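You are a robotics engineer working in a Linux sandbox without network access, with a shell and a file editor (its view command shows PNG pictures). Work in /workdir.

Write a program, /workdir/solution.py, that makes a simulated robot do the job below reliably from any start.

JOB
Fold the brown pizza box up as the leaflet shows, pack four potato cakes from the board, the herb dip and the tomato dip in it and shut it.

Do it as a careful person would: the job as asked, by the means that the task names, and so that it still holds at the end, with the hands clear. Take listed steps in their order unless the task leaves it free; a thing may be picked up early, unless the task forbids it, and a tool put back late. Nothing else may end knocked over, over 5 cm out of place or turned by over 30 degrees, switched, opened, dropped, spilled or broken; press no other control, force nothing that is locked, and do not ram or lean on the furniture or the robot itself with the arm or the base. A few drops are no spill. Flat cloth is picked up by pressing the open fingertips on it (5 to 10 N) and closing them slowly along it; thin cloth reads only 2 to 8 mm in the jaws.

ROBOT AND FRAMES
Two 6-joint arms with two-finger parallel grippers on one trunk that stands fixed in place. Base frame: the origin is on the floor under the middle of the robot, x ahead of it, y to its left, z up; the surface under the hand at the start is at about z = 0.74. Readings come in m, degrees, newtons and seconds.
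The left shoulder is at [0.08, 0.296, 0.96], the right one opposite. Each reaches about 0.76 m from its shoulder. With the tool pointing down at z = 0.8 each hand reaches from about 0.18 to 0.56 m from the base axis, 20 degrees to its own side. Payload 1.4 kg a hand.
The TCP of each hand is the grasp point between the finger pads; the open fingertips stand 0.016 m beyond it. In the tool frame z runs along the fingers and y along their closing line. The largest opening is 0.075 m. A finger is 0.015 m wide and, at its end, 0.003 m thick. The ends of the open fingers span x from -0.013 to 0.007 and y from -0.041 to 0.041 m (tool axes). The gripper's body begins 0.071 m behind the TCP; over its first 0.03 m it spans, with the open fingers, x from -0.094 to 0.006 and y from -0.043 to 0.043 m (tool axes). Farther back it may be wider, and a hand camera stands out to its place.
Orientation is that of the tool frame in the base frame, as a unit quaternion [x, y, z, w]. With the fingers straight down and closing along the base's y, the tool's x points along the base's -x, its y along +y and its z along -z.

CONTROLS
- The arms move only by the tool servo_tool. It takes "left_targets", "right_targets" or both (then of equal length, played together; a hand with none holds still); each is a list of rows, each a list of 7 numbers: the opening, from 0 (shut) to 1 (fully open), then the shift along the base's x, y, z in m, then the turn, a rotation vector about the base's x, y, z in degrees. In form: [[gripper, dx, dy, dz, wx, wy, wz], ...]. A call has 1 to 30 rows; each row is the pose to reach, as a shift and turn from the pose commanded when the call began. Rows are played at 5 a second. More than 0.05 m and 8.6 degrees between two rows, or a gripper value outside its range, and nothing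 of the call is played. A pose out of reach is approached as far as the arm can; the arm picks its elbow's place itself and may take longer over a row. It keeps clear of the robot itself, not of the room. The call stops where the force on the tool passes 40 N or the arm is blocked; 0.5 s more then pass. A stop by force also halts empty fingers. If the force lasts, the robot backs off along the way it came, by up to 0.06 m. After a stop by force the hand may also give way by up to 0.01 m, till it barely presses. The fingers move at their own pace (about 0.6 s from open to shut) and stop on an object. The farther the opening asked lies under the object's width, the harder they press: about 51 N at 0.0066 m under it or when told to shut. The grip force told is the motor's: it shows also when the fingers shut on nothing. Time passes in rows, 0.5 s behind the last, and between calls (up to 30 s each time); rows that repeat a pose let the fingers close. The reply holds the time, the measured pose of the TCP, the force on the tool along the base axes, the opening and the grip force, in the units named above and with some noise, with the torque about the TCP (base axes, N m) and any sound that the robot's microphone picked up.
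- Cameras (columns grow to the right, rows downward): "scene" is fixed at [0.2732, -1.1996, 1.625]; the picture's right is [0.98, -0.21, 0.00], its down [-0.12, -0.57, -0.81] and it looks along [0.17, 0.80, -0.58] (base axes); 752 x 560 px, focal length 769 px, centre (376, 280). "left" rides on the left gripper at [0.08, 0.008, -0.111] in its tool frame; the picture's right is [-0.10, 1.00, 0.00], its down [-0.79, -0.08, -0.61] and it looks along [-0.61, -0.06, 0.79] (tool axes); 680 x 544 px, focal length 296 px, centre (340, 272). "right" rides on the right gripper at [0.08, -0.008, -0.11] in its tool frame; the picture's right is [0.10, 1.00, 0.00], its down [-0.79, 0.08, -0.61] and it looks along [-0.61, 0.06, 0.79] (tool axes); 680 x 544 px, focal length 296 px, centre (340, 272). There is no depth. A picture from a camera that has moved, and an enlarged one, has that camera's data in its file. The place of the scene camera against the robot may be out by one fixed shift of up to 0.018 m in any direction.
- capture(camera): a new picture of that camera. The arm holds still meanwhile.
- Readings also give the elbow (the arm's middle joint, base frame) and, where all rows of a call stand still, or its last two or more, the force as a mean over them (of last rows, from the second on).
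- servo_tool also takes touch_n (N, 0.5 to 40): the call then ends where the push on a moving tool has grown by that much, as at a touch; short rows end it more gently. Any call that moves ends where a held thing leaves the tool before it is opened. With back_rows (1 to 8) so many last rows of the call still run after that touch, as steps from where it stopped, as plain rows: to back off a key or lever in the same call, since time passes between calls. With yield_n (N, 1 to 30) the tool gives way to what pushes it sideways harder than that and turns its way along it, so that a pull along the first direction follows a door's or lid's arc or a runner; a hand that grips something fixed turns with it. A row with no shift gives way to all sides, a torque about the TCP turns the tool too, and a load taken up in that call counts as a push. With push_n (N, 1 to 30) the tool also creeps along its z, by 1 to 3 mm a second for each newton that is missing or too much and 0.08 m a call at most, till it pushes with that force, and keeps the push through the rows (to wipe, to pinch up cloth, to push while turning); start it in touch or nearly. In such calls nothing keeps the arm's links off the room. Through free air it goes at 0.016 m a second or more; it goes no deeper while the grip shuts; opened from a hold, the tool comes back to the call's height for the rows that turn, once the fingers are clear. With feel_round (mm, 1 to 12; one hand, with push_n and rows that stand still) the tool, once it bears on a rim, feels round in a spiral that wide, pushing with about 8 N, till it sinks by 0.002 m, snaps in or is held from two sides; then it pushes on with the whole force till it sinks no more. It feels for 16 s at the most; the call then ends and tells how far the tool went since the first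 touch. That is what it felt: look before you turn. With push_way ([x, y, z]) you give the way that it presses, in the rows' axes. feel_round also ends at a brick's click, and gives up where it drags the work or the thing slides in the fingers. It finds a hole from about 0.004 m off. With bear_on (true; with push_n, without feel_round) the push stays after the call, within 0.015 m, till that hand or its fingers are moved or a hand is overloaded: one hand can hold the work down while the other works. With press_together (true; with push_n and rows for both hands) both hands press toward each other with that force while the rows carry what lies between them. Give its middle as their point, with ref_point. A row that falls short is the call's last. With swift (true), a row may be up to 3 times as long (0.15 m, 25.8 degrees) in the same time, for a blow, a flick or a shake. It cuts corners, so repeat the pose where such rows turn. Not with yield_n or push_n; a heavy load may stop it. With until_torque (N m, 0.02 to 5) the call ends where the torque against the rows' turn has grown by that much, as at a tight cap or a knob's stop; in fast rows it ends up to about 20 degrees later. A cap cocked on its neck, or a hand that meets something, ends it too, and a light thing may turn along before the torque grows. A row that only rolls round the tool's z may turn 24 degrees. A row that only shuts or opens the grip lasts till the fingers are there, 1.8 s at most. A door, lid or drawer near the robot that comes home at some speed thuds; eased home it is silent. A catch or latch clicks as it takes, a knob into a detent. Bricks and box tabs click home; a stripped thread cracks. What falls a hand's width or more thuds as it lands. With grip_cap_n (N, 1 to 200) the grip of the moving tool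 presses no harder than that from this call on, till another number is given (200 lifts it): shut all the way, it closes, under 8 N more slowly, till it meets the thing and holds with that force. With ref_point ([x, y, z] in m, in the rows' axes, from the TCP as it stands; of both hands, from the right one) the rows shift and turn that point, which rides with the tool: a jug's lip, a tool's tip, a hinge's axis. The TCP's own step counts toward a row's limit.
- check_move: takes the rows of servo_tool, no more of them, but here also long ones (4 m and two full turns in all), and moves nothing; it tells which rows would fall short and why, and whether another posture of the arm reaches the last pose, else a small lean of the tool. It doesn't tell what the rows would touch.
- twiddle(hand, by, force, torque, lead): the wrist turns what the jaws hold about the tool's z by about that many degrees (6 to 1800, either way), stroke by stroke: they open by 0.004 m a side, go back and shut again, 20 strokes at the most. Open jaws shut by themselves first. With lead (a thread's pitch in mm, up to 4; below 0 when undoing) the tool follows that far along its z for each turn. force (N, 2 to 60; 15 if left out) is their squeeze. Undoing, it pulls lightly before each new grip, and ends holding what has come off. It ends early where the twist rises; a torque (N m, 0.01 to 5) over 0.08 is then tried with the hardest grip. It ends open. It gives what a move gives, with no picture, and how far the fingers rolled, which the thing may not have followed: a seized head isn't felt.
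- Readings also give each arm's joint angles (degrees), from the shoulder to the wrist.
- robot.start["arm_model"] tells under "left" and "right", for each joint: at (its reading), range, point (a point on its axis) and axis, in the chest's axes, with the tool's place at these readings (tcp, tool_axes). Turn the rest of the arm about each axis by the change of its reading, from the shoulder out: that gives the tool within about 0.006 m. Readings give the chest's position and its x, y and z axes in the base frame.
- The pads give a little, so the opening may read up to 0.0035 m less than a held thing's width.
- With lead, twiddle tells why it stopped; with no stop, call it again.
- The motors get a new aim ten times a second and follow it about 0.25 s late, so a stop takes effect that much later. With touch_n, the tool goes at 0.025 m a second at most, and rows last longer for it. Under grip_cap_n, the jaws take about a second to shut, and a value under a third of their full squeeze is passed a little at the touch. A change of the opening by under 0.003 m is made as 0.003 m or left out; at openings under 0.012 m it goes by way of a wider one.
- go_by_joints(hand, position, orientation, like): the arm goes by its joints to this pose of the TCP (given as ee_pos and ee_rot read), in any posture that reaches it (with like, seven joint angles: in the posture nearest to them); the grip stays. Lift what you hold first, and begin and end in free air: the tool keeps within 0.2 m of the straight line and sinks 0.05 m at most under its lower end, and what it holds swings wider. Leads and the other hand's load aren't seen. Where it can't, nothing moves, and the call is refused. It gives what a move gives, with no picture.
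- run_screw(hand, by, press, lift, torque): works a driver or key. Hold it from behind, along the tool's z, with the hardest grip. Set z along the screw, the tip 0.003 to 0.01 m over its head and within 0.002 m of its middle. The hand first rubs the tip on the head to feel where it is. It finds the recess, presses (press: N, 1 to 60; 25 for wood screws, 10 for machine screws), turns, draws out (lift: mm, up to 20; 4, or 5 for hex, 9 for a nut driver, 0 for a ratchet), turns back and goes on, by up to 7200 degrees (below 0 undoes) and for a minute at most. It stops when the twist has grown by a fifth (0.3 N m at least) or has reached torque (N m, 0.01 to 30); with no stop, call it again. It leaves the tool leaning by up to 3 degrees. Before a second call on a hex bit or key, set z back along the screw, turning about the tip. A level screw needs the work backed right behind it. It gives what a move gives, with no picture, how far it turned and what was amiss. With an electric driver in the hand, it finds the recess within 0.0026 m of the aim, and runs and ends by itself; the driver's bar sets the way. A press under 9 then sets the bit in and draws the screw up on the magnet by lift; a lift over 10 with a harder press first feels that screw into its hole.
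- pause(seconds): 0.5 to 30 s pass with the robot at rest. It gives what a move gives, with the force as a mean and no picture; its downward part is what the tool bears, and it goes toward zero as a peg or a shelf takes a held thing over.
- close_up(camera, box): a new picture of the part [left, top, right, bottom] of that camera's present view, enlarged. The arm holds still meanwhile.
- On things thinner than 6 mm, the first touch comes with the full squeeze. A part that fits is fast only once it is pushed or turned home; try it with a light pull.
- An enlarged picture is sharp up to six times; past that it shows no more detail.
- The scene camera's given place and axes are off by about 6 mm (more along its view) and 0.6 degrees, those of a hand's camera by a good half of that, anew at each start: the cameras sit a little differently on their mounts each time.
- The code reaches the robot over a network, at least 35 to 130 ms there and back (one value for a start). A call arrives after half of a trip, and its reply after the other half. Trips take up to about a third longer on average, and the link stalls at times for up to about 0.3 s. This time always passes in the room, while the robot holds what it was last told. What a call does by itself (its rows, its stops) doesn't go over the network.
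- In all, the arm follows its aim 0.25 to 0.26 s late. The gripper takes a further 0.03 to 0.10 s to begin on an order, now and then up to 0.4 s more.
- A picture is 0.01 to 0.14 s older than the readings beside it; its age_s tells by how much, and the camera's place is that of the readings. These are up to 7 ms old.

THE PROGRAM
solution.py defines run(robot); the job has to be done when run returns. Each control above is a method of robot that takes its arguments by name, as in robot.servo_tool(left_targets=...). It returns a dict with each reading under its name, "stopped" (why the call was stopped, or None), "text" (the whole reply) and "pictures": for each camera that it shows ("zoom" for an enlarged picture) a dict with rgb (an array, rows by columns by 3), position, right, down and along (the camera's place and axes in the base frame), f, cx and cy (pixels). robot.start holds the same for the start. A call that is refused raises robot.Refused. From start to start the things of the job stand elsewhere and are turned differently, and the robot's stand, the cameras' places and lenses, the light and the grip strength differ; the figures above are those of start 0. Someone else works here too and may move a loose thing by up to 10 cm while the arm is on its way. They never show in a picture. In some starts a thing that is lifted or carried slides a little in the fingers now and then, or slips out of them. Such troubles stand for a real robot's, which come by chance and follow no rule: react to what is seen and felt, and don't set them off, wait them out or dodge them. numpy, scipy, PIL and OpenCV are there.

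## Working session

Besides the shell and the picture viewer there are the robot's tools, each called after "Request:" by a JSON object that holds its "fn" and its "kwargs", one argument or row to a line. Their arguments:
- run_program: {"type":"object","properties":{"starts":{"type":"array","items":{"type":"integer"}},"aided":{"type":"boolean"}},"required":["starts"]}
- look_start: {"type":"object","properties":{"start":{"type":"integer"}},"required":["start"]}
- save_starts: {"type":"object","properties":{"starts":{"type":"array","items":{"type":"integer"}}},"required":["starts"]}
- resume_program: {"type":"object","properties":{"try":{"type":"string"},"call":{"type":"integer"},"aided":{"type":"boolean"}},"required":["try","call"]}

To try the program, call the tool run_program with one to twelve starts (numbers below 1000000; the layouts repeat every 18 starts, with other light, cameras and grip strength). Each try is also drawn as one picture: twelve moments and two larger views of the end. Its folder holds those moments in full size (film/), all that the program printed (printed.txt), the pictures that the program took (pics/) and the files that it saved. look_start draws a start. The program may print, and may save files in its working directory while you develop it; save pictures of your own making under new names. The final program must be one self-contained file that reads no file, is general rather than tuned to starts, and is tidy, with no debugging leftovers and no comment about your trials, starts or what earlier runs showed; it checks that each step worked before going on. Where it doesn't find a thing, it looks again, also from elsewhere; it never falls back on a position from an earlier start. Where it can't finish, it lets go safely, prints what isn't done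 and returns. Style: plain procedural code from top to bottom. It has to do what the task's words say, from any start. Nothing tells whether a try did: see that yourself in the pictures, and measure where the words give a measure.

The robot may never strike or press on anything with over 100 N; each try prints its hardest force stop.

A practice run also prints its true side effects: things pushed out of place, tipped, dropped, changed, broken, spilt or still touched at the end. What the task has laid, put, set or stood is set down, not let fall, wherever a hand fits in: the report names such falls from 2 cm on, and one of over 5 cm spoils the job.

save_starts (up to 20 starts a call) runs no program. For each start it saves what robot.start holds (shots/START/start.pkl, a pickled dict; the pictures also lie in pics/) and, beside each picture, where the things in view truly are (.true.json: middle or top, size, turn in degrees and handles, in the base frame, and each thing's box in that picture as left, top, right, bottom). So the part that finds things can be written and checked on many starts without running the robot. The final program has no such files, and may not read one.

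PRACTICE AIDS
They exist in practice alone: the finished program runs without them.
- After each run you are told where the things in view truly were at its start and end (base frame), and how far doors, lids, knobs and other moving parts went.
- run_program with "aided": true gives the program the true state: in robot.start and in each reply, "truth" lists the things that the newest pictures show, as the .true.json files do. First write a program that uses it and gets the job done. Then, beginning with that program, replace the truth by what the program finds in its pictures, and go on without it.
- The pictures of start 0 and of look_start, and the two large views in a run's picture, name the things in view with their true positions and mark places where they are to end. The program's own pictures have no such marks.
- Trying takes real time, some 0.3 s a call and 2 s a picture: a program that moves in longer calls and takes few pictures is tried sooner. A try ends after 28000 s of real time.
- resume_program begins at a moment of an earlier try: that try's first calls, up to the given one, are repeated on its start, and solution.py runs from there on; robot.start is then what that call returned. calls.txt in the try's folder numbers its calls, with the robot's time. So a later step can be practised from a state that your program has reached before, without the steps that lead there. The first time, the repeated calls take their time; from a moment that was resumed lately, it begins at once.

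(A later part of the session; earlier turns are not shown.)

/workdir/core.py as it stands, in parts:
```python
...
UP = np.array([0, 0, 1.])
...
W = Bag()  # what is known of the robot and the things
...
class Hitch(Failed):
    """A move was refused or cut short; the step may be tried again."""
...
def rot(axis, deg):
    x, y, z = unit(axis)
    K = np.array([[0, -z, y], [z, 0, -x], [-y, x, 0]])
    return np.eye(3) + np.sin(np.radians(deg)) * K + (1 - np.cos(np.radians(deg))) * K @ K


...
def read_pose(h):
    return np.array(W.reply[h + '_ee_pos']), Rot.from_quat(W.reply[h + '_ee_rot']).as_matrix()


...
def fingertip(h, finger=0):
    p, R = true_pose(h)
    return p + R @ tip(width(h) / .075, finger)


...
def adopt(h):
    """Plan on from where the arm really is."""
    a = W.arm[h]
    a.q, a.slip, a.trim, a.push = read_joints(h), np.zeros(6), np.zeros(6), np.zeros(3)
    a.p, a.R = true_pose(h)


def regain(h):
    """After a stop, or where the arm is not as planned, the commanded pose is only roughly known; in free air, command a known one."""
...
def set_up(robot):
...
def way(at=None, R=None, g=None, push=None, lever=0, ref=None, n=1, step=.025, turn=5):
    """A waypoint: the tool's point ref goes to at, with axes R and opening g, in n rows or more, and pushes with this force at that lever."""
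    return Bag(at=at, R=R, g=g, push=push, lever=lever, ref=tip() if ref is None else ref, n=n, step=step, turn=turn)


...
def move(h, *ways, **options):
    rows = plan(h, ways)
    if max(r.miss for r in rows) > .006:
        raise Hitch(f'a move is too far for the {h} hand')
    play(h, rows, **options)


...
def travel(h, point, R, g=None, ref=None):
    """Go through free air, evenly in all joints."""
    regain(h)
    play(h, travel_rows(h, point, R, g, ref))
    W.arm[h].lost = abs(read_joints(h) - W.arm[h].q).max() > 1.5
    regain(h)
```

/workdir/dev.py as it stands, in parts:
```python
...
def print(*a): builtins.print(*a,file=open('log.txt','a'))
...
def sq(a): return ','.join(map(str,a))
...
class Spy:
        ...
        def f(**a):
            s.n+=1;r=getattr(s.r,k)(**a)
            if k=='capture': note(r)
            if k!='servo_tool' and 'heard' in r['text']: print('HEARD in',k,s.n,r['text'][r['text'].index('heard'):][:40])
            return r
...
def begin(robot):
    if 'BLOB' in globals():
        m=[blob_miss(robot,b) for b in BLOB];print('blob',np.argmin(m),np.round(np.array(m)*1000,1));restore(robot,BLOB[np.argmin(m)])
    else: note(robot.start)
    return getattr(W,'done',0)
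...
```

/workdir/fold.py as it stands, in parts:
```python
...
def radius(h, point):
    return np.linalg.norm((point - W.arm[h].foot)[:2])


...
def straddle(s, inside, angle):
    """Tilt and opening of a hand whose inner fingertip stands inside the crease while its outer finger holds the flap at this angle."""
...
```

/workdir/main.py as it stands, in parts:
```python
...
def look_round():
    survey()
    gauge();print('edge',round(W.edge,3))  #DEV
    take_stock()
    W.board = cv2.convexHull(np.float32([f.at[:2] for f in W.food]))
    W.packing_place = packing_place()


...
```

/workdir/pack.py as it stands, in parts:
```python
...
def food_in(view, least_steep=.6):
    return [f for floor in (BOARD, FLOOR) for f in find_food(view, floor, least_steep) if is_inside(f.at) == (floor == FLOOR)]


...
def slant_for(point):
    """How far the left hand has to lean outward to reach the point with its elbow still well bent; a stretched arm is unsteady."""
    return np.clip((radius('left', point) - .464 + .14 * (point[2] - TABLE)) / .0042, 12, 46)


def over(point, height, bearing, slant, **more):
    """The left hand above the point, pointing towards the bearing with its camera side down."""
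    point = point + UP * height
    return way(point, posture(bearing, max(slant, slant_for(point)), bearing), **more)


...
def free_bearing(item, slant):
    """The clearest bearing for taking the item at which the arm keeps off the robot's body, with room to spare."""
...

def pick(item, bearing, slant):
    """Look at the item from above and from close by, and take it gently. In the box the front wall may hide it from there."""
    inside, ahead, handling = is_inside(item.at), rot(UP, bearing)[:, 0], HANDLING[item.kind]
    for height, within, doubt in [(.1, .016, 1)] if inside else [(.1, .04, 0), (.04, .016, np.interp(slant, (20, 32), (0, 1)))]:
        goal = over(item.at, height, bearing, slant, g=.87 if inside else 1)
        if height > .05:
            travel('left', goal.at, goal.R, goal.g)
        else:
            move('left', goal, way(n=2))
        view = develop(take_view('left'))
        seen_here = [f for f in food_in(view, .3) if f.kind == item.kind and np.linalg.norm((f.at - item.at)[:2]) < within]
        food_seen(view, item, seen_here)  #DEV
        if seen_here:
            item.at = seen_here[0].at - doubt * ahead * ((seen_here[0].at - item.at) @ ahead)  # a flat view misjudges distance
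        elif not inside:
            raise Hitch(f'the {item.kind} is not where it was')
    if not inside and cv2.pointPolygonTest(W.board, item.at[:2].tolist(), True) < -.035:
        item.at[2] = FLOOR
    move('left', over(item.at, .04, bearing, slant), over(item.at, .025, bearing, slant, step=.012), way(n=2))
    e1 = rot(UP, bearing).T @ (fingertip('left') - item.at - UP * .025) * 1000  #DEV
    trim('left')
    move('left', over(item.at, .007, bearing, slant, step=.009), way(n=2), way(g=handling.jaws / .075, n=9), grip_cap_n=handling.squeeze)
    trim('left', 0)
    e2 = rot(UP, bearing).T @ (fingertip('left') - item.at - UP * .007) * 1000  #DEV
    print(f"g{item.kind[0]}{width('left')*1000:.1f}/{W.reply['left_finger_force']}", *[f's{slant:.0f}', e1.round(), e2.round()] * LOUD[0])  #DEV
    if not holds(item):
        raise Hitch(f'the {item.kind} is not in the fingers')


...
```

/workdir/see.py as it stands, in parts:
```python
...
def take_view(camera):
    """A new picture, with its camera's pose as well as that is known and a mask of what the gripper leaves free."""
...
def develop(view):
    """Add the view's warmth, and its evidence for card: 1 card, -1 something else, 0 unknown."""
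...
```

```bash
cd /workdir && for d in runs/151_*; do echo ${d#runs/}; grep "^T" $d/log.txt | cut -c3-; done
```

```text
151_start100
c r474 s16 A 0,0,1 1,-2,1 B 1,1,1 0,-1,0 G 42.2/3.8 42.3/4.0 42.3/3.5 42.2/3.7 42.3/4.1 42.2/4.1 42.2/4.7 42.3/4.2
c r441 s16 A 1,-2,0 -1,3,1 B 0,-1,0 0,0,0 G 40.6/5.0 43.3/2.8 42.7/3.4 43.3/2.9 44.5/2.3 40.3/5.8 42.3/3.8 44.5/2.8
h r428 s16 A 0,-5,0 0,5,1 B -1,-1,0 0,0,0
c r397 s16 A -1,1,-1 1,-2,1 B 0,1,-1 0,0,0 G 42.2/4.1 41.1/4.9 41.1/5.2 42.2/3.6 40.5/6.0 42.2/3.5 42.2/3.1 42.2/3.7
c r359 s16 A -2,-2,-1 1,1,0 B -1,-1,-1 0,0,0 G 42.2/4.0 42.2/3.5 42.2/3.4 42.2/4.5 42.2/3.9 42.2/3.8 42.2/3.7 42.2/4.0
t r341 s16 A -2,1,-1 1,-1,1 B -1,0,-2 -1,0,0
151_start115
c r554 s22 A -1,4,-3 3,-5,8 B -1,3,-2 2,-1,2 G 40.0/3.7! 41.8/3.0 40.3/4.4 41.8/2.3 40.3/4.2 41.8/2.4 41.8/3.1 40.0/3.9
c r536 s17 A -2,-3,1 4,4,3 B -6,-2,-6 -2,1,-1 G 42.2/2.6 42.2/2.8 42.2/3.2 42.2/3.4 42.2/2.6 42.2/3.3 42.2/3.0 43.7/2.5
c r471 s16 A 2,3,1 -1,-5,1 B -1,1,-1 -1,-1,-2 G 40.3/5.7 42.5/2.9 43.3/2.0 42.2/3.0 42.2/3.2 42.5/2.8 42.2/2.7 42.2/3.2
c r451 s16 A -1,-1,0 2,2,2 B 0,-2,0 0,1,0 G 42.2/3.3 42.2/3.1 42.2/2.8 42.2/3.3 42.2/3.5 42.2/3.4 42.2/3.2 42.2/3.0
t r389 s16 A -1,1,-1 2,-3,2 B -1,2,0 0,-2,-1
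h r362 s16 A -1,-2,0 0,3,1 B -3,-1,-1 0,0,1
151_start22
c r564 s24 A -1,-3,0 4,2,4 B -1,-1,-2 4,1,4 4,0,4 0,0,0 G 43.2/2.8 42.5/3.3 42.2/2.9 42.2/3.3 42.2/3.2 42.2/3.7 42.2/3.8 42.2/2.9
c r535 s17 A 4,3,5 1,-2,2 B 3,1,3 3,0,4 -1,-1,1 G 42.2/3.9 42.2/3.3 42.2/3.8 42.2/3.3 42.5/3.3 42.2/2.9 42.2/3.0 42.2/3.4
c r484 s16 A 1,-1,0 1,1,0 B 0,1,2 1,-2,1 G 42.0/2.3 41.3/2.6 42.0/3.0 41.3/3.0 42.0/3.2 41.3/3.7 41.8/2.6 41.3/3.1
c r450 s16 A 1,2,2 1,-2,1 B 1,0,1 0,0,0 G 41.8/3.2 41.3/2.6 42.0/2.9 41.5/3.1 40.3/4.3 45.6/2.6 39.8/1.8! 32.4/12.6!
h r405 s16 A 0,-3,-1 0,2,-1 B -2,-1,0 0,1,-2
t r367 s16 A 0,-1,-2 0,1,0 B -1,0,-3 0,1,0
151_start35
t r539 s18 A -5,1,-4 8,-3,8 B 0,1,0 3,-1,4 0,0,-2
h r504 s16 A 0,6,0 1,-7,2 B 1,2,0 1,-1,1
c r466 s16 A 1,-3,1 1,3,1 B -1,-1,0 1,1,0 G 41.1/4.1 42.1/3.0 42.1/3.6 42.1/3.3 42.1/3.0 42.1/3.1 39.3/5.5! 41.9/2.4
c r421 s16 A -1,2,-1 1,-3,1 B 0,2,0 -1,0,0 G 41.6/2.5 41.6/3.4 41.6/2.3 40.8/2.8 41.1/2.9 41.1/3.0 41.6/2.8 40.8/3.1
c r395 s16 A 0,-2,-1 -1,2,0 B -1,-1,-1 -1,0,0 G 42.1/2.5 42.1/3.2 42.1/2.9 42.1/2.9 42.1/2.9 42.1/2.9 40.0/4.7 41.9/2.2
c r343 s16 A -1,0,-1 0,-1,0 B -1,1,-1 0,-1,0 G 41.1/4.3 42.1/3.1 41.1/4.4 41.1/4.3 41.1/4.6 42.1/3.3 42.1/3.4 42.4/3.7
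151_start37
t r589 s30 A 0,-3,-1 2,4,3 B 4,-1,5 2,-1,1
hitch gone
c r503 s16 A 1,-2,3 -1,2,-1 B 1,-3,2 0,1,1 G 42.1/4.5 42.5/3.7 42.5/3.8 42.5/4.2 42.5/3.6 42.1/3.9 42.1/3.7 41.0/4.8
c r493 s16 A 0,2,1 1,0,2 B 1,1,1 1,-1,1 G 42.5/4.4 42.5/4.1 42.5/3.7 42.5/3.8 42.5/3.3 42.5/4.3 42.1/4.0 42.5/3.5
c r417 s16 A 0,0,-1 1,1,1 B 1,1,-1 0,-1,0 G 42.5/3.6 42.5/4.6 42.5/3.3 42.5/4.6 42.5/4.1 42.5/3.8 42.5/3.9 42.5/3.8
c r406 s16 A 0,0,0 1,0,1 B -1,1,0 0,-1,1 G 42.5/4.4 42.5/4.0 42.5/4.3 43.6/3.4 42.5/4.1 42.5/4.4 42.5/4.4 42.5/4.0
151_start39
t r555 s22 A -3,0,-3 9,-2,10 B -5,1,-7 4,-1,6 3,1,4
c r504 s16 A 2,-2,1 -1,2,2 B 1,-1,1 1,0,1 G 42.0/3.6 42.3/2.8 42.0/3.3 42.3/3.3 42.0/3.0 42.3/3.0 42.0/3.5 41.3/3.7
h r492 s16 A 3,6,1 -1,-7,0 B 1,2,2 0,-1,0
c r462 s16 A 0,-4,0 1,5,1 B 0,-1,0 0,0,0 G 42.0/2.0 40.9/2.6 41.6/3.1 40.9/3.2 41.6/2.9 40.9/2.9 42.0/2.3 41.6/3.3
c r432 s16 A 0,3,0 1,-4,1 B 0,1,-1 0,-1,0 G 42.0/3.1 43.0/2.2 41.3/3.8 42.0/3.0 42.0/2.4 41.3/3.2 41.6/2.7 40.9/3.3
c r383 s16 A 0,-1,-2 -1,1,1 B 0,-1,-2 0,0,0 G 42.3/3.0 41.3/4.5 41.3/4.6 42.3/3.6 41.3/4.4 41.3/4.1 40.6/5.3 43.4/3.0
151_start53
t r539 s18 A -2,3,-2 4,-4,5 B -1,1,0 6,-1,6 0,0,0
h r504 s16 A 0,2,1 0,-4,0 B 1,2,1 0,0,0
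c r466 s16 A -1,-4,1 2,5,-1 B 0,-1,1 1,1,1 G 41.2/4.2 42.1/3.3 42.1/3.2 42.1/3.7 42.1/3.8 41.2/4.4 42.3/3.1 41.2/4.0
c r420 s16 A 1,3,-1 -2,-4,1 B -1,2,0 0,0,-1 G 41.4/2.8 41.4/2.6 41.4/2.9 41.4/3.2 41.6/3.1 40.7/3.4 40.0/5.2 41.4/2.4
c r395 s16 A 0,-2,-2 -1,3,1 B 1,-1,0 -1,0,-1 G 42.1/3.5 42.1/3.1 42.1/3.0 42.1/3.1 42.1/3.1 42.1/3.1 42.1/2.9 42.1/2.9
c r342 s16 A -2,1,-2 1,-1,1 B -1,1,-1 0,-1,0 G 41.2/4.2 41.2/3.9 41.2/4.2 42.1/3.5 42.1/3.8 42.3/3.7 41.4/4.6 42.3/3.3
151_start57
t r554 s22 A 1,1,0 1,-2,2 B -1,1,0 5,-1,3
c r503 s16 A 1,0,2 0,0,0 B 1,0,1 1,0,2 G 42.0/4.5 42.3/4.0 42.3/3.9 41.4/3.7 42.0/3.7 42.0/3.7 42.3/3.9 42.3/3.0
h r491 s16 A 0,6,0 2,-7,3 B 2,3,2 -1,0,1
c r462 s16 A 2,-9,-1 -2,10,2 B 0,0,1 1,0,0 G 42.0/2.5 41.1/3.7 41.7/2.7 41.1/3.8 42.0/2.9 41.1/3.2 41.7/3.4 42.0/3.1
c r431 s16 A 0,3,-1 0,-3,2 B -1,1,2 0,-1,-1 G 39.3/6.0! 42.0/3.0 42.0/3.0 42.0/2.2 41.1/3.3 41.7/3.0 41.1/3.7 42.0/3.0
c r382 s16 A 0,-1,-2 0,1,1 B 1,-2,-1 0,0,1 G 43.8/2.8 43.5/2.4 41.4/4.7 41.4/4.6 42.3/3.8 41.4/4.5 41.4/4.0 41.4/4.0
151_start62
t r567 s25 A -4,1,-5 6,-1,7 B -2,1,-2 1,-2,4
h r556 s22 A 1,1,2 1,-2,-1 B -3,1,-3 4,-1,5 3,1,2
c r483 s16 A 2,-2,1 0,2,1 B 0,-1,0 0,0,1 G 42.0/3.3 42.0/2.9 39.5/5.3! 42.0/3.3 39.9/5.1 41.8/2.7 39.5/5.1! 41.8/2.8
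c r467 s16 A -1,2,-1 1,-2,2 B 0,1,1 -1,-1,0 G 43.5/2.4 43.3/2.6 40.3/4.8 40.5/5.4 43.5/2.3 42.2/3.0 42.2/3.5 42.2/3.4
c r398 s16 A 0,0,-1 0,-2,1 B 0,1,0 0,0,0 G 42.4/3.7 42.2/3.1 42.2/3.3 42.2/4.1 42.2/3.6 42.2/3.7 42.2/3.5 42.2/3.4
c r380 s16 A -1,2,-1 0,-3,1 B -1,1,-1 -1,-1,0 G 42.2/3.1 42.2/3.0 42.2/3.6 42.2/3.7 42.2/3.2 41.4/4.3 42.2/3.5 42.2/3.6
151_start83
c r640 s42 A 2,1,2 0,-1,1 B 3,0,5 0,0,2 G 42.0/3.8 42.0/3.0 42.0/3.7 42.3/2.9 42.0/3.4 42.3/3.0 42.0/3.6 42.0/3.7
c r626 s39 A 7,1,9 -3,-1,-2 B 4,1,6 1,-1,2 G 41.3/4.1 41.6/3.3 43.4/1.9 41.6/4.0 41.3/4.0 39.5/6.9! 45.1/2.3 41.3/4.0
c r556 s22 A -1,-2,-1 4,2,4 B 1,-2,3 3,1,2 G 42.3/4.0 41.3/4.8 43.7/2.3 43.7/3.9 43.4/3.0 42.3/4.2 42.7/3.5 43.4/3.6
c r539 s18 A -4,0,-3 5,0,5 B -4,0,-5 4,0,5 2,0,2 G 40.6/6.4 42.3/3.7 42.3/4.1 42.3/3.6 42.3/4.1 42.3/3.9 43.7/2.9 44.1/2.4
h r468 s16 A 0,-2,0 2,2,1 B 1,-1,0 1,1,1
t r451 s16 A 0,1,-1 1,0,1 B 0,0,0 1,0,0
```

```bash
cd /workdir && python - <<'E'
s=open('pack.py').read()
old=s[s.index("    move('left', over(item.at, .04, bearing, slant), over(item.at, .025"):s.index("    print(f\"g{item.kind[0]}")]
new="""    straddle(item, bearing, slant)
    move('left', way(g=handling.jaws / .075, n=9), grip_cap_n=handling.squeeze)
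"""
s=s.replace(old,new)
s=s.replace(""", *[f's{slant:.0f}', e1.round(), e2.round()] * LOUD[0])  #DEV""",")  #DEV")
s=s.replace('''def pick(item, bearing, slant):''','''def straddle(item, bearing, slant):
    """Lower the open fingers beside the item's middle, aiming off against the arm's miss; a grip on its edge would crush it."""
    aim = item.at
    move('left', over(aim, .04, bearing, slant))
    for height in (.025, .007, .007, .007, .007):
        move('left', over(aim, height, bearing, slant, step=.009), way(n=2))
        miss = fingertip('left') - item.at - UP * height
        print('  miss', sq((rot(UP, bearing).T @ miss * 1000).round().astype(int))) if height < .01 and abs(miss).max() > .0035 else 0  #DEV
        if height < .01 and abs(miss[2]) < .004 and np.linalg.norm(miss[:2]) < .007:
            return
        aim = aim - .6 * miss
    raise Hitch(f'the fingers do not get round the {item.kind}')


def pick(item, bearing, slant):''')
open('pack.py','w').write(s)
E
grep -n "trim" core.py see.py look.py fold.py front.py lid.py pack.py main.py
cat > e26.py <<'E'
def run(robot):
    set_up(robot);begin(robot);look_round()
    a=W.arm['left']
    SET=[(39.5,3.5),(39.5,2.5),(39.5,2),(45.5,3.5)];RES={s:[] for s in SET}
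    for item in sorted([f for f in W.food if f.kind=='cake'],key=lambda f:-radius('left',f.at)):
        slant=max(slant_for(item.at),16)
        try:
            bearing=free_bearing(item,slant)
            for height in (.1,.04):
                goal=over(item.at,height,bearing,slant,g=1)
                if height>.05: travel('left',goal.at,goal.R,1)
                else: move('left',goal,way(n=2))
                view = develop(take_view('left'))
                s = [g for g in food_in(view, .3) if g.kind == item.kind and np.linalg.norm((g.at - item.at)[:2]) < (.04 if height>.05 else .016)]
                ahead=rot(UP,bearing)[:,0];doubt=0 if height>.05 else np.interp(slant, (20, 32), (0, 1))
                if s: item.at = s[0].at - doubt * ahead * ((s[0].at - item.at) @ ahead)
                else: raise Hitch('gone')
            straddle(item,bearing,slant)
            for rep in range(160):
                w,cap=SET[rep%4]
                r=W.robot.servo_tool(left_targets=[[w/75,0,0,0,0,0,0]]*9,grip_cap_n=cap)
                rec=(r['left_gripper_width']*1000,r['left_finger_force'],bool(r['stopped']));RES[w,cap].append(rec)
                if (rec[2] and w<45) or rec[0]<39 or rec[1]>6: print('A',rep,w,cap,'%.1f/%.1f'%rec[:2],(r['stopped'] or '')[:17])
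                W.reply=W.robot.servo_tool(left_targets=[[.85,0,0,0,0,0,0]]*2)
                if r['stopped']:
                    adopt('left');a.sent=read_pose('left');a.lost=True
                    if rec[0]<37 or (rec[0]<40.5 and rec[1]<2.6): print('A DENT');break
                    move('left',over(item.at,.04,bearing,slant,g=1));regain('left');straddle(item,bearing,slant)
            move('left',over(item.at,.1,bearing,slant,g=1))
        except Hitch as e: print('A hitch',e)
    for s,v in RES.items():
        v=np.array(v);print('S',s,len(v),'stops',int(v[:,2].sum()),'w',np.percentile(v[:,0],[0,5,50,95,100]).round(1),'F',np.percentile(v[:,1],[0,5,50,95,100]).round(1))
E
./mk.sh e26.py
```

```text
core.py:143:    a.q, a.slip, a.trim, a.push = read_joints(h), np.zeros(6), np.zeros(6), np.zeros(3)
core.py:211:    return forward(a.told, np.clip(row.q + a.trim + a.slip * FRICTION - sag + load, a.told.limits[:, 0] + .2, a.told.limits[:, 1] - .2))[:2]
core.py:264:def trim(h, gain=1):
core.py:267:    a.trim, a.q = a.trim + gain * (a.q - q) if gain else np.zeros(6), q
fold.py:27:                trim(h, 0)
front.py:54:            trim('left', .6)
front.py:55:        trim('left', 0)
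front.py:64:        trim('left', .6)
front.py:65:    trim('left', 0)
front.py:82:        trim('left', .6)
front.py:100:            trim('left', .6)
front.py:101:    trim('left', 0)
```

Request:
{"fn": "run_program", "kwargs": {
  "starts": [22,57,62,83]
}}

```text
start 22: the program ran to its end; ended at 2543 s after 1676 calls; force stops 0; side effects: potato cake broken; potato cake broken; potato cake broken; picture: runs/152_start22/film.png
truly, at the start (base frame, m): brown pizza box middle [0.509, -0.236, 0.741], turned 158.0 degrees; potato cake middle [0.569, 0.151, 0.758], turned -22.0 degrees; brown pizza box inside top [0.509, -0.237, 0.743], turned 158.0 degrees; potato cake middle [0.482, 0.069, 0.758], turned 48.0 degrees; potato cake middle [0.568, 0.065, 0.758], turned -92.0 degrees; potato cake middle [0.481, 0.155, 0.758], turned 118.0 degrees; herb dip middle [0.391, 0.071, 0.761], turned 88.0 degrees; tomato dip middle [0.393, 0.157, 0.761], turned 88.0 degrees; brown pizza box right side middle [0.396, -0.189, 0.741], turned to 0.0 degrees (shut 90.0, open 0.0); board middle [0.48, 0.111, 0.744], turned 88.0 degrees; brown pizza box right front ear middle [0.445, -0.071, 0.741], turned to -0.0 degrees (shut 90.0, open 0.0); brown pizza box right back ear middle [0.348, -0.306, 0.741], turned to 0.0 degrees (shut 90.0, open 0.0); brown pizza box front wall middle [0.558, -0.118, 0.741], turned to -0.0 degrees (shut 90.0, open 0.0); brown pizza box wall top middle [0.569, -0.091, 0.741], turned to -0.0 degrees (shut 90.0, open 0.0); brown pizza box back wall middle [0.461, -0.353, 0.741], turned to -0.0 degrees (shut 90.0, open 0.0); brown pizza box inner wall middle [0.58, -0.065, 0.741], turned to 0.0 degrees (shut 90.0, open 0.0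)
truly, at the end (base frame, m): brown pizza box middle [0.509, -0.236, 0.741], turned 158.0 degrees; potato cake middle [0.575, 0.151, 0.758], turned -31.0 degrees; brown pizza box inside top [0.509, -0.237, 0.743], turned 158.0 degrees; potato cake middle [0.48, 0.07, 0.758], turned 46.0 degrees; potato cake middle [0.583, 0.057, 0.758], turned -100.0 degrees; potato cake middle [0.486, 0.152, 0.758], turned 116.0 degrees; herb dip middle [0.391, 0.071, 0.761], turned 88.0 degrees; tomato dip middle [0.394, 0.157, 0.761], turned 88.0 degrees; board middle [0.481, 0.111, 0.744], turned 88.0 degrees; brown pizza box lid flap middle [0.369, -0.574, 0.741], turned to 0.0 degrees (shut 90.0, open 0.0); brown pizza box right front ear middle [0.445, -0.071, 0.741], turned to -0.0 degrees (shut 90.0, open 0.0); brown pizza box right lid wing middle [0.309, -0.426, 0.741], turned to 0.0 degrees (shut 90.0, open 0.0); brown pizza box inner wall middle [0.58, -0.065, 0.741], turned to 0.0 degrees (shut 90.0, open 0.0); brown pizza box wall top middle [0.569, -0.091, 0.741], turned to -0.0 degrees (shut 90.0, open 0.0); brown pizza box lid middle [0.414, -0.466, 0.741], turned to 0.0 degrees (shut 90.0, open 0.0); brown pizza box front wall middle [0.558, -0.118, 0.741], turned to -0.0 degrees (shut 90.0, open 0.0)
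truly, parts that move: brown pizza box right side turns from 90 (shut) to 0 (open) degrees: 0 at the start, 0 to 0 on the way, 0 at the end; brown pizza box right front ear turns from 90 (shut) to 0 (open) degrees: -0 at the start, -0 to -0 on the way, -0 at the end; brown pizza box right back ear turns from 90 (shut) to 0 (open) degrees: 0 at the start, 0 to 0 on the way, 0 at the end; brown pizza box front wall turns from 90 (shut) to 0 (open) degrees: -0 at the start, -0 to -0 on the way, -0 at the end; brown pizza box wall top turns from 90 (shut) to 0 (open) degrees: -0 at the start, -0 to -0 on the way, -0 at the end; brown pizza box back wall turns from 90 (shut) to 0 (open) degrees: -0 at the start, -0 to -0 on the way, -0 at the end; brown pizza box inner wall turns from 90 (shut) to 0 (open) degrees: 0 at the start, 0 to 0 on the way, 0 at the end; brown pizza box right lid wing turns from 90 (shut) to 0 (open) degrees: 0 at the start, 0 to 0 on the way, 0 at the end

start 57: the program ran to its end; ended at 1601 s after 1024 calls; force stops 0; side effects: potato cake broken; potato cake broken; picture: runs/152_start57/film.png
truly, at the start (base frame, m): brown pizza box middle [0.457, -0.194, 0.741], turned 170.0 degrees; potato cake middle [0.482, 0.121, 0.758], turned -156.0 degrees; brown pizza box inside top [0.457, -0.195, 0.743], turned 170.0 degrees; potato cake middle [0.421, 0.182, 0.758], turned 134.0 degrees; potato cake middle [0.485, 0.242, 0.758], turned -86.0 degrees; potato cake middle [0.546, 0.181, 0.758], turned -16.0 degrees; herb dip middle [0.55, 0.305, 0.761], turned -46.0 degrees; tomato dip middle [0.609, 0.243, 0.761], turned -46.0 degrees; brown pizza box right front ear middle [0.359, -0.047, 0.741], turned to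 -0.0 degrees (shut 90.0, open 0.0); brown pizza box right side middle [0.337, -0.173, 0.741], turned to 0.0 degrees (shut 90.0, open 0.0); board middle [0.516, 0.213, 0.744], turned -46.0 degrees; brown pizza box front wall middle [0.479, -0.068, 0.741], turned to -0.0 degrees (shut 90.0, open 0.0); brown pizza box wall top middle [0.484, -0.04, 0.741], turned to -0.0 degrees (shut 90.0, open 0.0); brown pizza box inner wall middle [0.489, -0.012, 0.741], turned to 0.0 degrees (shut 90.0, open 0.0); brown pizza box right back ear middle [0.316, -0.298, 0.741], turned to 0.0 degrees (shut 90.0, open 0.0); brown pizza box back wall middle [0.436, -0.319, 0.741], turned to -0.0 degrees (shut 90.0, open 0.0)
truly, at the end (base frame, m): brown pizza box middle [0.457, -0.194, 0.741], turned 170.0 degrees; potato cake middle [0.478, 0.114, 0.758], turned -158.0 degrees; brown pizza box inside top [0.457, -0.195, 0.743], turned 170.0 degrees; potato cake middle [0.422, 0.179, 0.758], turned 145.0 degrees; potato cake middle [0.485, 0.239, 0.758], turned -83.0 degrees; potato cake middle [0.545, 0.181, 0.758], turned -29.0 degrees; herb dip middle [0.55, 0.304, 0.761], turned -46.0 degrees; board middle [0.516, 0.213, 0.744], turned -46.0 degrees; brown pizza box inner wall middle [0.489, -0.012, 0.741], turned to 0.0 degrees (shut 90.0, open 0.0); brown pizza box wall top middle [0.484, -0.04, 0.741], turned to -0.0 degrees (shut 90.0, open 0.0); brown pizza box right front ear middle [0.359, -0.047, 0.741], turned to -0.0 degrees (shut 90.0, open 0.0); brown pizza box right lid wing middle [0.304, -0.424, 0.741], turned to 0.0 degrees (shut 90.0, open 0.0); brown pizza box lid flap middle [0.395, -0.555, 0.741], turned to 0.0 degrees (shut 90.0, open 0.0); brown pizza box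 front wall middle [0.479, -0.068, 0.741], turned to -0.0 degrees (shut 90.0, open 0.0); brown pizza box lid middle [0.415, -0.439, 0.741], turned to 0.0 degrees (shut 90.0, open 0.0); brown pizza box right back ear middle [0.316, -0.298, 0.741], turned to 0.0 degrees (shut 90.0, open 0.0)
truly, parts that move: brown pizza box right front ear turns from 90 (shut) to 0 (open) degrees: -0 at the start, -0 to -0 on the way, -0 at the end; brown pizza box right side turns from 90 (shut) to 0 (open) degrees: 0 at the start, 0 to 0 on the way, 0 at the end; brown pizza box front wall turns from 90 (shut) to 0 (open) degrees: -0 at the start, -0 to -0 on the way, -0 at the end; brown pizza box wall top turns from 90 (shut) to 0 (open) degrees: -0 at the start, -0 to -0 on the way, -0 at the end; brown pizza box inner wall turns from 90 (shut) to 0 (open) degrees: 0 at the start, 0 to 0 on the way, 0 at the end; brown pizza box right back ear turns from 90 (shut) to 0 (open) degrees: 0 at the start, 0 to 0 on the way, 0 at the end; brown pizza box back wall turns from 90 (shut) to 0 (open) degrees: -0 at the start, -0 to -0 on the way, -0 at the end; brown pizza box right lid wing turns from 90 (shut) to 0 (open) degrees: 0 at the start, 0 to 0 on the way, 0 at the end

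start 62: the program ran to its end; ended at 1904 s after 1265 calls; force stops 0; side effects: potato cake broken; potato cake broken; potato cake broken; picture: runs/152_start62/film.png
truly, at the start (base frame, m): brown pizza box middle [0.493, -0.147, 0.741], turned -161.0 degrees; potato cake middle [0.434, 0.154, 0.758], turned 156.0 degrees; brown pizza box inside top [0.493, -0.149, 0.743], turned -161.0 degrees; potato cake middle [0.524, 0.234, 0.758], turned -134.0 degrees; potato cake middle [0.522, 0.148, 0.758], turned -64.0 degrees; potato cake middle [0.438, 0.24, 0.758], turned 86.0 degrees; herb dip middle [0.615, 0.229, 0.761], turned -94.0 degrees; tomato dip middle [0.61, 0.143, 0.761], turned -94.0 degrees; brown pizza box right front ear middle [0.336, -0.066, 0.741], turned to -0.0 degrees (shut 90.0, open 0.0); brown pizza box right side middle [0.377, -0.187, 0.741], turned to 0.0 degrees (shut 90.0, open 0.0); brown pizza box front wall middle [0.452, -0.027, 0.741], turned to -0.0 degrees (shut 90.0, open 0.0); brown pizza box wall top middle [0.442, 0.001, 0.741], turned to -0.0 degrees (shut 90.0, open 0.0); brown pizza box inner wall middle [0.433, 0.027, 0.741], turned to 0.0 degrees (shut 90.0, open 0.0); brown pizza box right back ear middle [0.418, -0.307, 0.741], turned to 0.0 degrees (shut 90.0, open 0.0); brown pizza box left front ear middle [0.567, 0.013, 0.741], turned to -0.0 degrees (shut 90.0, open 0.0); brown pizza box left side middle [0.608, -0.108, 0.741], turned to 0.0 degrees (shut 90.0, open 0.0)
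truly, at the end (base frame, m): brown pizza box middle [0.493, -0.147, 0.741], turned -161.0 degrees; potato cake middle [0.431, 0.155, 0.758], turned 144.0 degrees; brown pizza box inside top [0.493, -0.149, 0.743], turned -161.0 degrees; potato cake middle [0.522, 0.233, 0.758], turned -142.0 degrees; potato cake middle [0.52, 0.149, 0.758], turned -63.0 degrees; potato cake middle [0.439, 0.24, 0.758], turned 97.0 degrees; herb dip middle [0.615, 0.228, 0.761], turned -94.0 degrees; tomato dip middle [0.609, 0.143, 0.761], turned -94.0 degrees; board middle [0.524, 0.191, 0.744], turned -94.0 degrees; brown pizza box inner wall middle [0.433, 0.027, 0.741], turned to 0.0 degrees (shut 90.0, open 0.0); brown pizza box wall top middle [0.442, 0.001, 0.741], turned to -0.0 degrees (shut 90.0, open 0.0); brown pizza box left front ear middle [0.567, 0.013, 0.741], turned to -0.0 degrees (shut 90.0, open 0.0); brown pizza box front wall middle [0.452, -0.027, 0.741], turned to -0.0 degrees (shut 90.0, open 0.0); brown pizza box right lid wing middle [0.468, -0.423, 0.741], turned to 0.0 degrees (shut 90.0, open 0.0); brown pizza box right back ear middle [0.418, -0.307, 0.741], turned to 0.0 degrees (shut 90.0, open 0.0); brown pizza box left side middle [0.608, -0.108, 0.741], turned to 0.0 degrees (shut 90.0, open 0.0)
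truly, parts that move: brown pizza box right front ear turns from 90 (shut) to 0 (open) degrees: -0 at the start, -0 to -0 on the way, -0 at the end; brown pizza box right side turns from 90 (shut) to 0 (open) degrees: 0 at the start, 0 to 0 on the way, 0 at the end; brown pizza box front wall turns from 90 (shut) to 0 (open) degrees: -0 at the start, -0 to -0 on the way, -0 at the end; brown pizza box wall top turns from 90 (shut) to 0 (open) degrees: -0 at the start, -0 to -0 on the way, -0 at the end; brown pizza box inner wall turns from 90 (shut) to 0 (open) degrees: 0 at the start, 0 to 0 on the way, 0 at the end; brown pizza box right back ear turns from 90 (shut) to 0 (open) degrees: 0 at the start, 0 to 0 on the way, 0 at the end; brown pizza box left front ear turns from 90 (shut) to 0 (open) degrees: -0 at the start, -0 to -0 on the way, -0 at the end; brown pizza box left side turns from 90 (shut) to 0 (open) degrees: 0 at the start, 0 to 0 on the way, 0 at the end

start 83: the program ran to its end; ended at 3460 s after 1893 calls; force stops 0; side effects: none; picture: runs/152_start83/film.png
truly, at the start (base frame, m): brown pizza box middle [0.523, -0.253, 0.741], turned 150.0 degrees; potato cake middle [0.617, 0.015, 0.758], turned -104.0 degrees; brown pizza box inside top [0.522, -0.254, 0.743], turned 150.0 degrees; potato cake middle [0.551, 0.121, 0.758], turned 106.0 degrees; potato cake middle [0.636, 0.099, 0.758], turned -34.0 degrees; potato cake middle [0.533, 0.037, 0.758], turned 36.0 degrees; herb dip middle [0.444, 0.058, 0.761], turned 76.0 degrees; tomato dip middle [0.465, 0.142, 0.761], turned 76.0 degrees; brown pizza box right side middle [0.417, -0.191, 0.741], turned to 0.0 degrees (shut 90.0, open 0.0); brown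 pizza box right front ear middle [0.482, -0.081, 0.741], turned to -0.0 degrees (shut 90.0, open 0.0); brown pizza box right back ear middle [0.354, -0.301, 0.741], turned to 0.0 degrees (shut 90.0, open 0.0); brown pizza box front wall middle [0.587, -0.143, 0.741], turned to -0.0 degrees (shut 90.0, open 0.0); brown pizza box back wall middle [0.459, -0.363, 0.741], turned to -0.0 degrees (shut 90.0, open 0.0); brown pizza box wall top middle [0.602, -0.118, 0.741], turned to -0.0 degrees (shut 90.0, open 0.0); brown pizza box right lid wing middle [0.299, -0.414, 0.741], turned to 0.0 degrees (shut 90.0, open 0.0); board middle [0.54, 0.079, 0.744], turned 76.0 degrees
truly, at the end (base frame, m): brown pizza box middle [0.523, -0.253, 0.741], turned 150.0 degrees; potato cake middle [0.651, -0.002, 0.758], turned -97.0 degrees; brown pizza box inside top [0.522, -0.254, 0.743], turned 150.0 degrees; potato cake middle [0.675, 0.085, 0.758], turned -28.0 degrees; potato cake middle [0.553, 0.036, 0.758], turned 47.0 degrees; herb dip middle [0.454, 0.06, 0.761], turned 76.0 degrees; tomato dip middle [0.474, 0.144, 0.761], turned 76.0 degrees; potato cake middle [0.58, 0.115, 0.758], turned 115.0 degrees; board middle [0.549, 0.081, 0.744], turned 76.0 degrees; brown pizza box lid flap middle [0.338, -0.569, 0.741], turned to 0.0 degrees (shut 90.0, open 0.0); brown pizza box right front ear middle [0.482, -0.081, 0.741], turned to -0.0 degrees (shut 90.0, open 0.0); brown pizza box inner wall middle [0.616, -0.093, 0.741], turned to 0.0 degrees (shut 90.0, open 0.0); brown pizza box wall top middle [0.602, -0.118, 0.741], turned to -0.0 degrees (shut 90.0, open 0.0); brown pizza box right lid wing middle [0.299, -0.414, 0.741], turned to 0.0 degrees (shut 90.0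, open 0.0); brown pizza box front wall middle [0.587, -0.143, 0.741], turned to -0.0 degrees (shut 90.0, open 0.0); brown pizza box lid middle [0.397, -0.468, 0.741], turned to -0.0 degrees (shut 90.0, open 0.0)
truly, parts that move: brown pizza box right side turns from 90 (shut) to 0 (open) degrees: 0 at the start, 0 to 0 on the way, 0 at the end; brown pizza box right front ear turns from 90 (shut) to 0 (open) degrees: -0 at the start, -0 to -0 on the way, -0 at the end; brown pizza box right back ear turns from 90 (shut) to 0 (open) degrees: 0 at the start, 0 to 0 on the way, 0 at the end; brown pizza box front wall turns from 90 (shut) to 0 (open) degrees: -0 at the start, -0 to -0 on the way, -0 at the end; brown pizza box back wall turns from 90 (shut) to 0 (open) degrees: -0 at the start, -0 to -0 on the way, -0 at the end; brown pizza box wall top turns from 90 (shut) to 0 (open) degrees: -0 at the start, -0 to -0 on the way, -0 at the end; brown pizza box right lid wing turns from 90 (shut) to 0 (open) degrees: 0 at the start, 0 to 0 on the way, 0 at the end; brown pizza box lid flap turns from 90 (shut) to 0 (open) degrees: 0 at the start, 0 to 0 on the way, 0 at the end
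```

```bash
cd /workdir; for d in runs/152_*; do echo ${d#runs/}; grep "^[AS] " $d/log.txt; done
```

```text
152_start22
A 33 39.5 2.5 38.6/7.3 stopped in row 9 
A 84 39.5 3.5 39.8/1.9 stopped in row 9 
A DENT
A 38 39.5 2 38.9/4.0 stopped in row 9 
A 40 39.5 3.5 39.6/3.6 stopped in row 8 
A 52 39.5 3.5 39.8/0.1 stopped in row 9 
A DENT
A 118 39.5 2 40.3/3.5 stopped in row 8 
A 150 39.5 2 40.3/4.0 stopped in row 7 
A 112 39.5 3.5 39.1/0.1 stopped in row 9 
A DENT
S (39.5, 3.5) 105 stops 4 w [39.1 40.1 41.8 42.5 45.4] F [0.1 2.1 2.7 3.6 4.7]
S (39.5, 2.5) 102 stops 1 w [38.6 40.3 41.8 45.6 47.8] F [1.2 1.8 2.8 3.8 7.3]
S (39.5, 2) 102 stops 3 w [38.9 40.3 41.8 46.3 47.8] F [1.  1.5 2.8 4.2 4.5]
S (45.5, 3.5) 102 stops 71 w [42.  42.7 45.1 45.8 47.8] F [0.  0.2 1.2 2.7 5.3]
152_start57
A 30 39.5 2 38.4/6.5 stopped in row 9 
A 34 39.5 2 38.4/6.7 stopped in row 9 
A 46 39.5 2 33.0/15.9 stopped in row 8 
A DENT
A 29 39.5 2.5 39.6/3.6 stopped in row 9 
A 36 39.5 3.5 38.1/6.3 stopped in row 9 
A 61 39.5 2.5 39.3/4.3 stopped in row 7 
A 85 39.5 2.5 39.3/4.3 stopped in row 9 
A 104 39.5 3.5 38.4/5.7 stopped in row 9 
A 120 39.5 3.5 39.3/4.2 stopped in row 9 
A 130 39.5 2 44.4/10.3 
A 20 39.5 3.5 39.6/0.1 stopped in row 9 
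A DENT
A 36 39.5 3.5 39.3/0.1 stopped in row 9 
A DENT
S (39.5, 3.5) 68 stops 5 w [38.1 39.4 41.4 43.4 45.6] F [0.1 2.  2.9 4.4 6.3]
S (39.5, 2.5) 66 stops 3 w [39.3 39.7 41.7 45.  46.2] F [1.5 1.6 2.6 3.8 4.3]
S (39.5, 2) 66 stops 3 w [33.  39.9 42.  45.3 46.5] F [ 0.8  1.2  2.3  6.  15.9]
S (45.5, 3.5) 65 stops 31 w [42.6 43.6 45.  45.9 46.8] F [0.  0.3 1.2 2.8 3.2]
152_start62
A 34 39.5 2 39.9/0.5 stopped in row 8 
A DENT
A 28 39.5 3.5 37.2/4.2 stopped in row 9 
A 29 39.5 2.5 38.6/2.4 stopped in row 5 
A DENT
A 69 39.5 2.5 39.3/4.2 stopped in row 8 
A 72 39.5 3.5 39.3/3.4 stopped in row 5 
A 76 39.5 3.5 39.5/3.8 stopped in row 7 
A 88 39.5 3.5 39.5/3.5 stopped in row 6 
A 92 39.5 3.5 39.7/3.7 stopped in row 7 
A 96 39.5 3.5 39.5/3.4 stopped in row 8 
A 112 39.5 3.5 39.7/3.7 stopped in row 9 
A 116 39.5 3.5 39.7/3.2 stopped in row 7 
A 120 39.5 3.5 39.7/3.5 stopped in row 8 
A 124 39.5 3.5 39.7/3.9 stopped in row 8 
A 132 39.5 3.5 39.5/3.6 stopped in row 6 
A 136 39.5 3.5 39.3/4.0 stopped in row 7 
A 140 39.5 3.5 39.5/3.9 stopped in row 7 
A 146 39.5 2 39.7/0.5 stopped in row 9 
A DENT
A 66 39.5 2 38.9/4.9 stopped in row 9 
A 86 39.5 2 40.1/3.6 stopped in row 8 
A 105 39.5 2.5 39.7/0.0 stopped in row 9 
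A DENT
S (39.5, 3.5) 81 stops 13 w [37.2 39.5 41.6 43.3 44.1] F [1.9 2.2 3.  4.2 5.1]
S (39.5, 2.5) 81 stops 3 w [38.6 40.1 41.8 44.9 45.6] F [0.  1.5 2.5 3.9 4.2]
S (39.5, 2) 79 stops 4 w [38.9 39.9 41.8 44.7 47.9] F [0.5 1.5 2.3 4.  4.9]
S (45.5, 3.5) 77 stops 38 w [42.8 43.9 45.1 45.8 46.6] F [0.  0.1 1.1 3.3 4.4]
152_start83
A 8 39.5 3.5 39.5/6.3 stopped in row 9 
A 26 39.5 2 40.6/4.8 stopped in row 9 
A 50 39.5 2 38.8/7.6 stopped in row 9 
A 62 39.5 2 39.5/6.1 stopped in row 9 
A 72 39.5 3.5 39.2/3.2 stopped in row 6 
A 80 39.5 3.5 38.1/0.2 
A 81 39.5 2.5 38.5/0.0 
A 82 39.5 2 38.5/0.3 
A 85 39.5 2.5 38.5/0.6 
A 88 39.5 3.5 38.5/0.2 
A 89 39.5 2.5 38.5/0.1 
A 90 39.5 2 38.5/0.1 
A 93 39.5 2.5 38.5/0.2 
A 96 39.5 3.5 38.5/0.0 
A 97 39.5 2.5 38.5/0.1 
A 101 39.5 2.5 38.5/0.0 
A 104 39.5 3.5 38.8/0.1 
A 105 39.5 2.5 38.8/0.4 
A 108 39.5 3.5 38.8/0.0 
A 112 39.5 3.5 38.8/0.3 
A 113 39.5 2.5 38.8/0.6 
A 116 39.5 3.5 38.8/0.3 
A 117 39.5 2.5 38.8/0.9 
A 118 39.5 2 38.8/0.5 
A 34 39.5 2 39.5/6.1 stopped in row 9 
A 38 39.5 2 39.5/6.2 stopped in row 9 
A 62 39.5 2 39.5/6.3 stopped in row 9 
A 76 39.5 3.5 38.5/3.9 stopped in row 6 
A 78 39.5 2 40.3/4.3 stopped in row 9 
A 80 39.5 3.5 39.2/3.9 stopped in row 5 
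A 81 39.5 2.5 38.8/0.1 
A 84 39.5 3.5 38.5/0.1 
A 85 39.5 2.5 38.5/0.1 
A 86 39.5 2 38.5/0.0 
A 88 39.5 3.5 38.5/0.0 
A 89 39.5 2.5 38.5/0.0 
A 90 39.5 2 38.5/0.1 
A 92 39.5 3.5 38.5/0.1 
A 93 39.5 2.5 38.5/0.1 
A 94 39.5 2 38.5/0.0 
A 96 39.5 3.5 38.5/0.0 
A 97 39.5 2.5 38.5/0.0 
A 98 39.5 2 38.5/0.1 
A 101 39.5 2.5 38.5/0.0 
A 102 39.5 2 38.5/0.0 
A 145 39.5 2.5 38.8/0.0 
A 149 39.5 2.5 38.8/0.0 
A 6 39.5 2 39.5/7.6 stopped in row 9 
A 58 39.5 2 40.3/4.4 stopped in row 7 
A 104 39.5 3.5 39.5/5.3 stopped in row 8 
A 4 39.5 3.5 40.3/6.7 
A 79 45.5 3.5 45.1/7.8 stopped in row 4 
A 130 39.5 2 40.3/5.3 stopped in row 7 
A 132 39.5 3.5 39.5/1.3 stopped in row 9 
A DENT
S (39.5, 3.5) 154 stops 6 w [38.1 38.7 41.3 42.7 44.8] F [0.  0.  3.  4.3 6.7]
S (39.5, 2.5) 153 stops 0 w [38.5 38.5 41.3 44.1 47.6] F [0.  0.  2.9 4.4 5.4]
S (39.5, 2) 153 stops 10 w [38.5 38.8 40.6 45.1 45.8] F [0.  0.  2.6 5.5 7.6]
S (45.5, 3.5) 153 stops 41 w [43.  44.1 45.1 45.8 46.2] F [0.  0.  1.2 2.6 7.8]
```

```bash
cd /workdir && cat > solution.py <<'E'
import time
def run(robot):
    L={'t':robot.start['clock']}
    def go(w, n, dz=0, **k):
        r=robot.servo_tool(left_targets=[[w / 75, 0, 0, dz * min(1, (i + 1) / 2), 0, 0, 0] for i in range(n)], **k)
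        return s(r)
    def s(r):
        d=r['clock']-L['t'];L['t']=r['clock']
        return f"[{d:.1f}s]{r['left_gripper_width']*1000:.1f}/{r['left_finger_force']}" + ('!' if r['stopped'] else '')
    P=lambda:s(robot.pause(seconds=.5))
    go(75,4,.05)
    for cap in (3.5,200):
        for n in (1,2,5,9):
            print('air',cap,n,go(39.5,n,grip_cap_n=cap),P(),P(),P(),'|',go(75,3))
    print('air shut',go(0,1,grip_cap_n=3.5),P(),P(),P(),P(),P(),'|',go(75,3))
    print('air steps',*[go(w,1,grip_cap_n=200) for w in (52,49,46,43,42,41,40,39)],go(75,3))
    print('air steps cap',*[go(w,1,grip_cap_n=3.5) for w in (52,49,46,43,42,41,40,39)],go(75,3))
    go(75,4,-.05);go(75,4,-.013)
    for cap in (3.5,):
        for n in (1,1,2,3,5,7,9,12):
            print('cake',cap,n,go(39.5,n,grip_cap_n=cap),P(),P(),P(),'|',go(75,3))
    for k in range(4):
        print('steps',*[go(w,1,grip_cap_n=200) for w in (52,48.5,45,41.5)],P(),go(75,3))
    r=robot.servo_tool(left_targets=[[39.5/75,0,0,0,0,0,0]]*9,grip_cap_n=3.5);print(r['text'][-400:])
E
```

```text
(no output)
```

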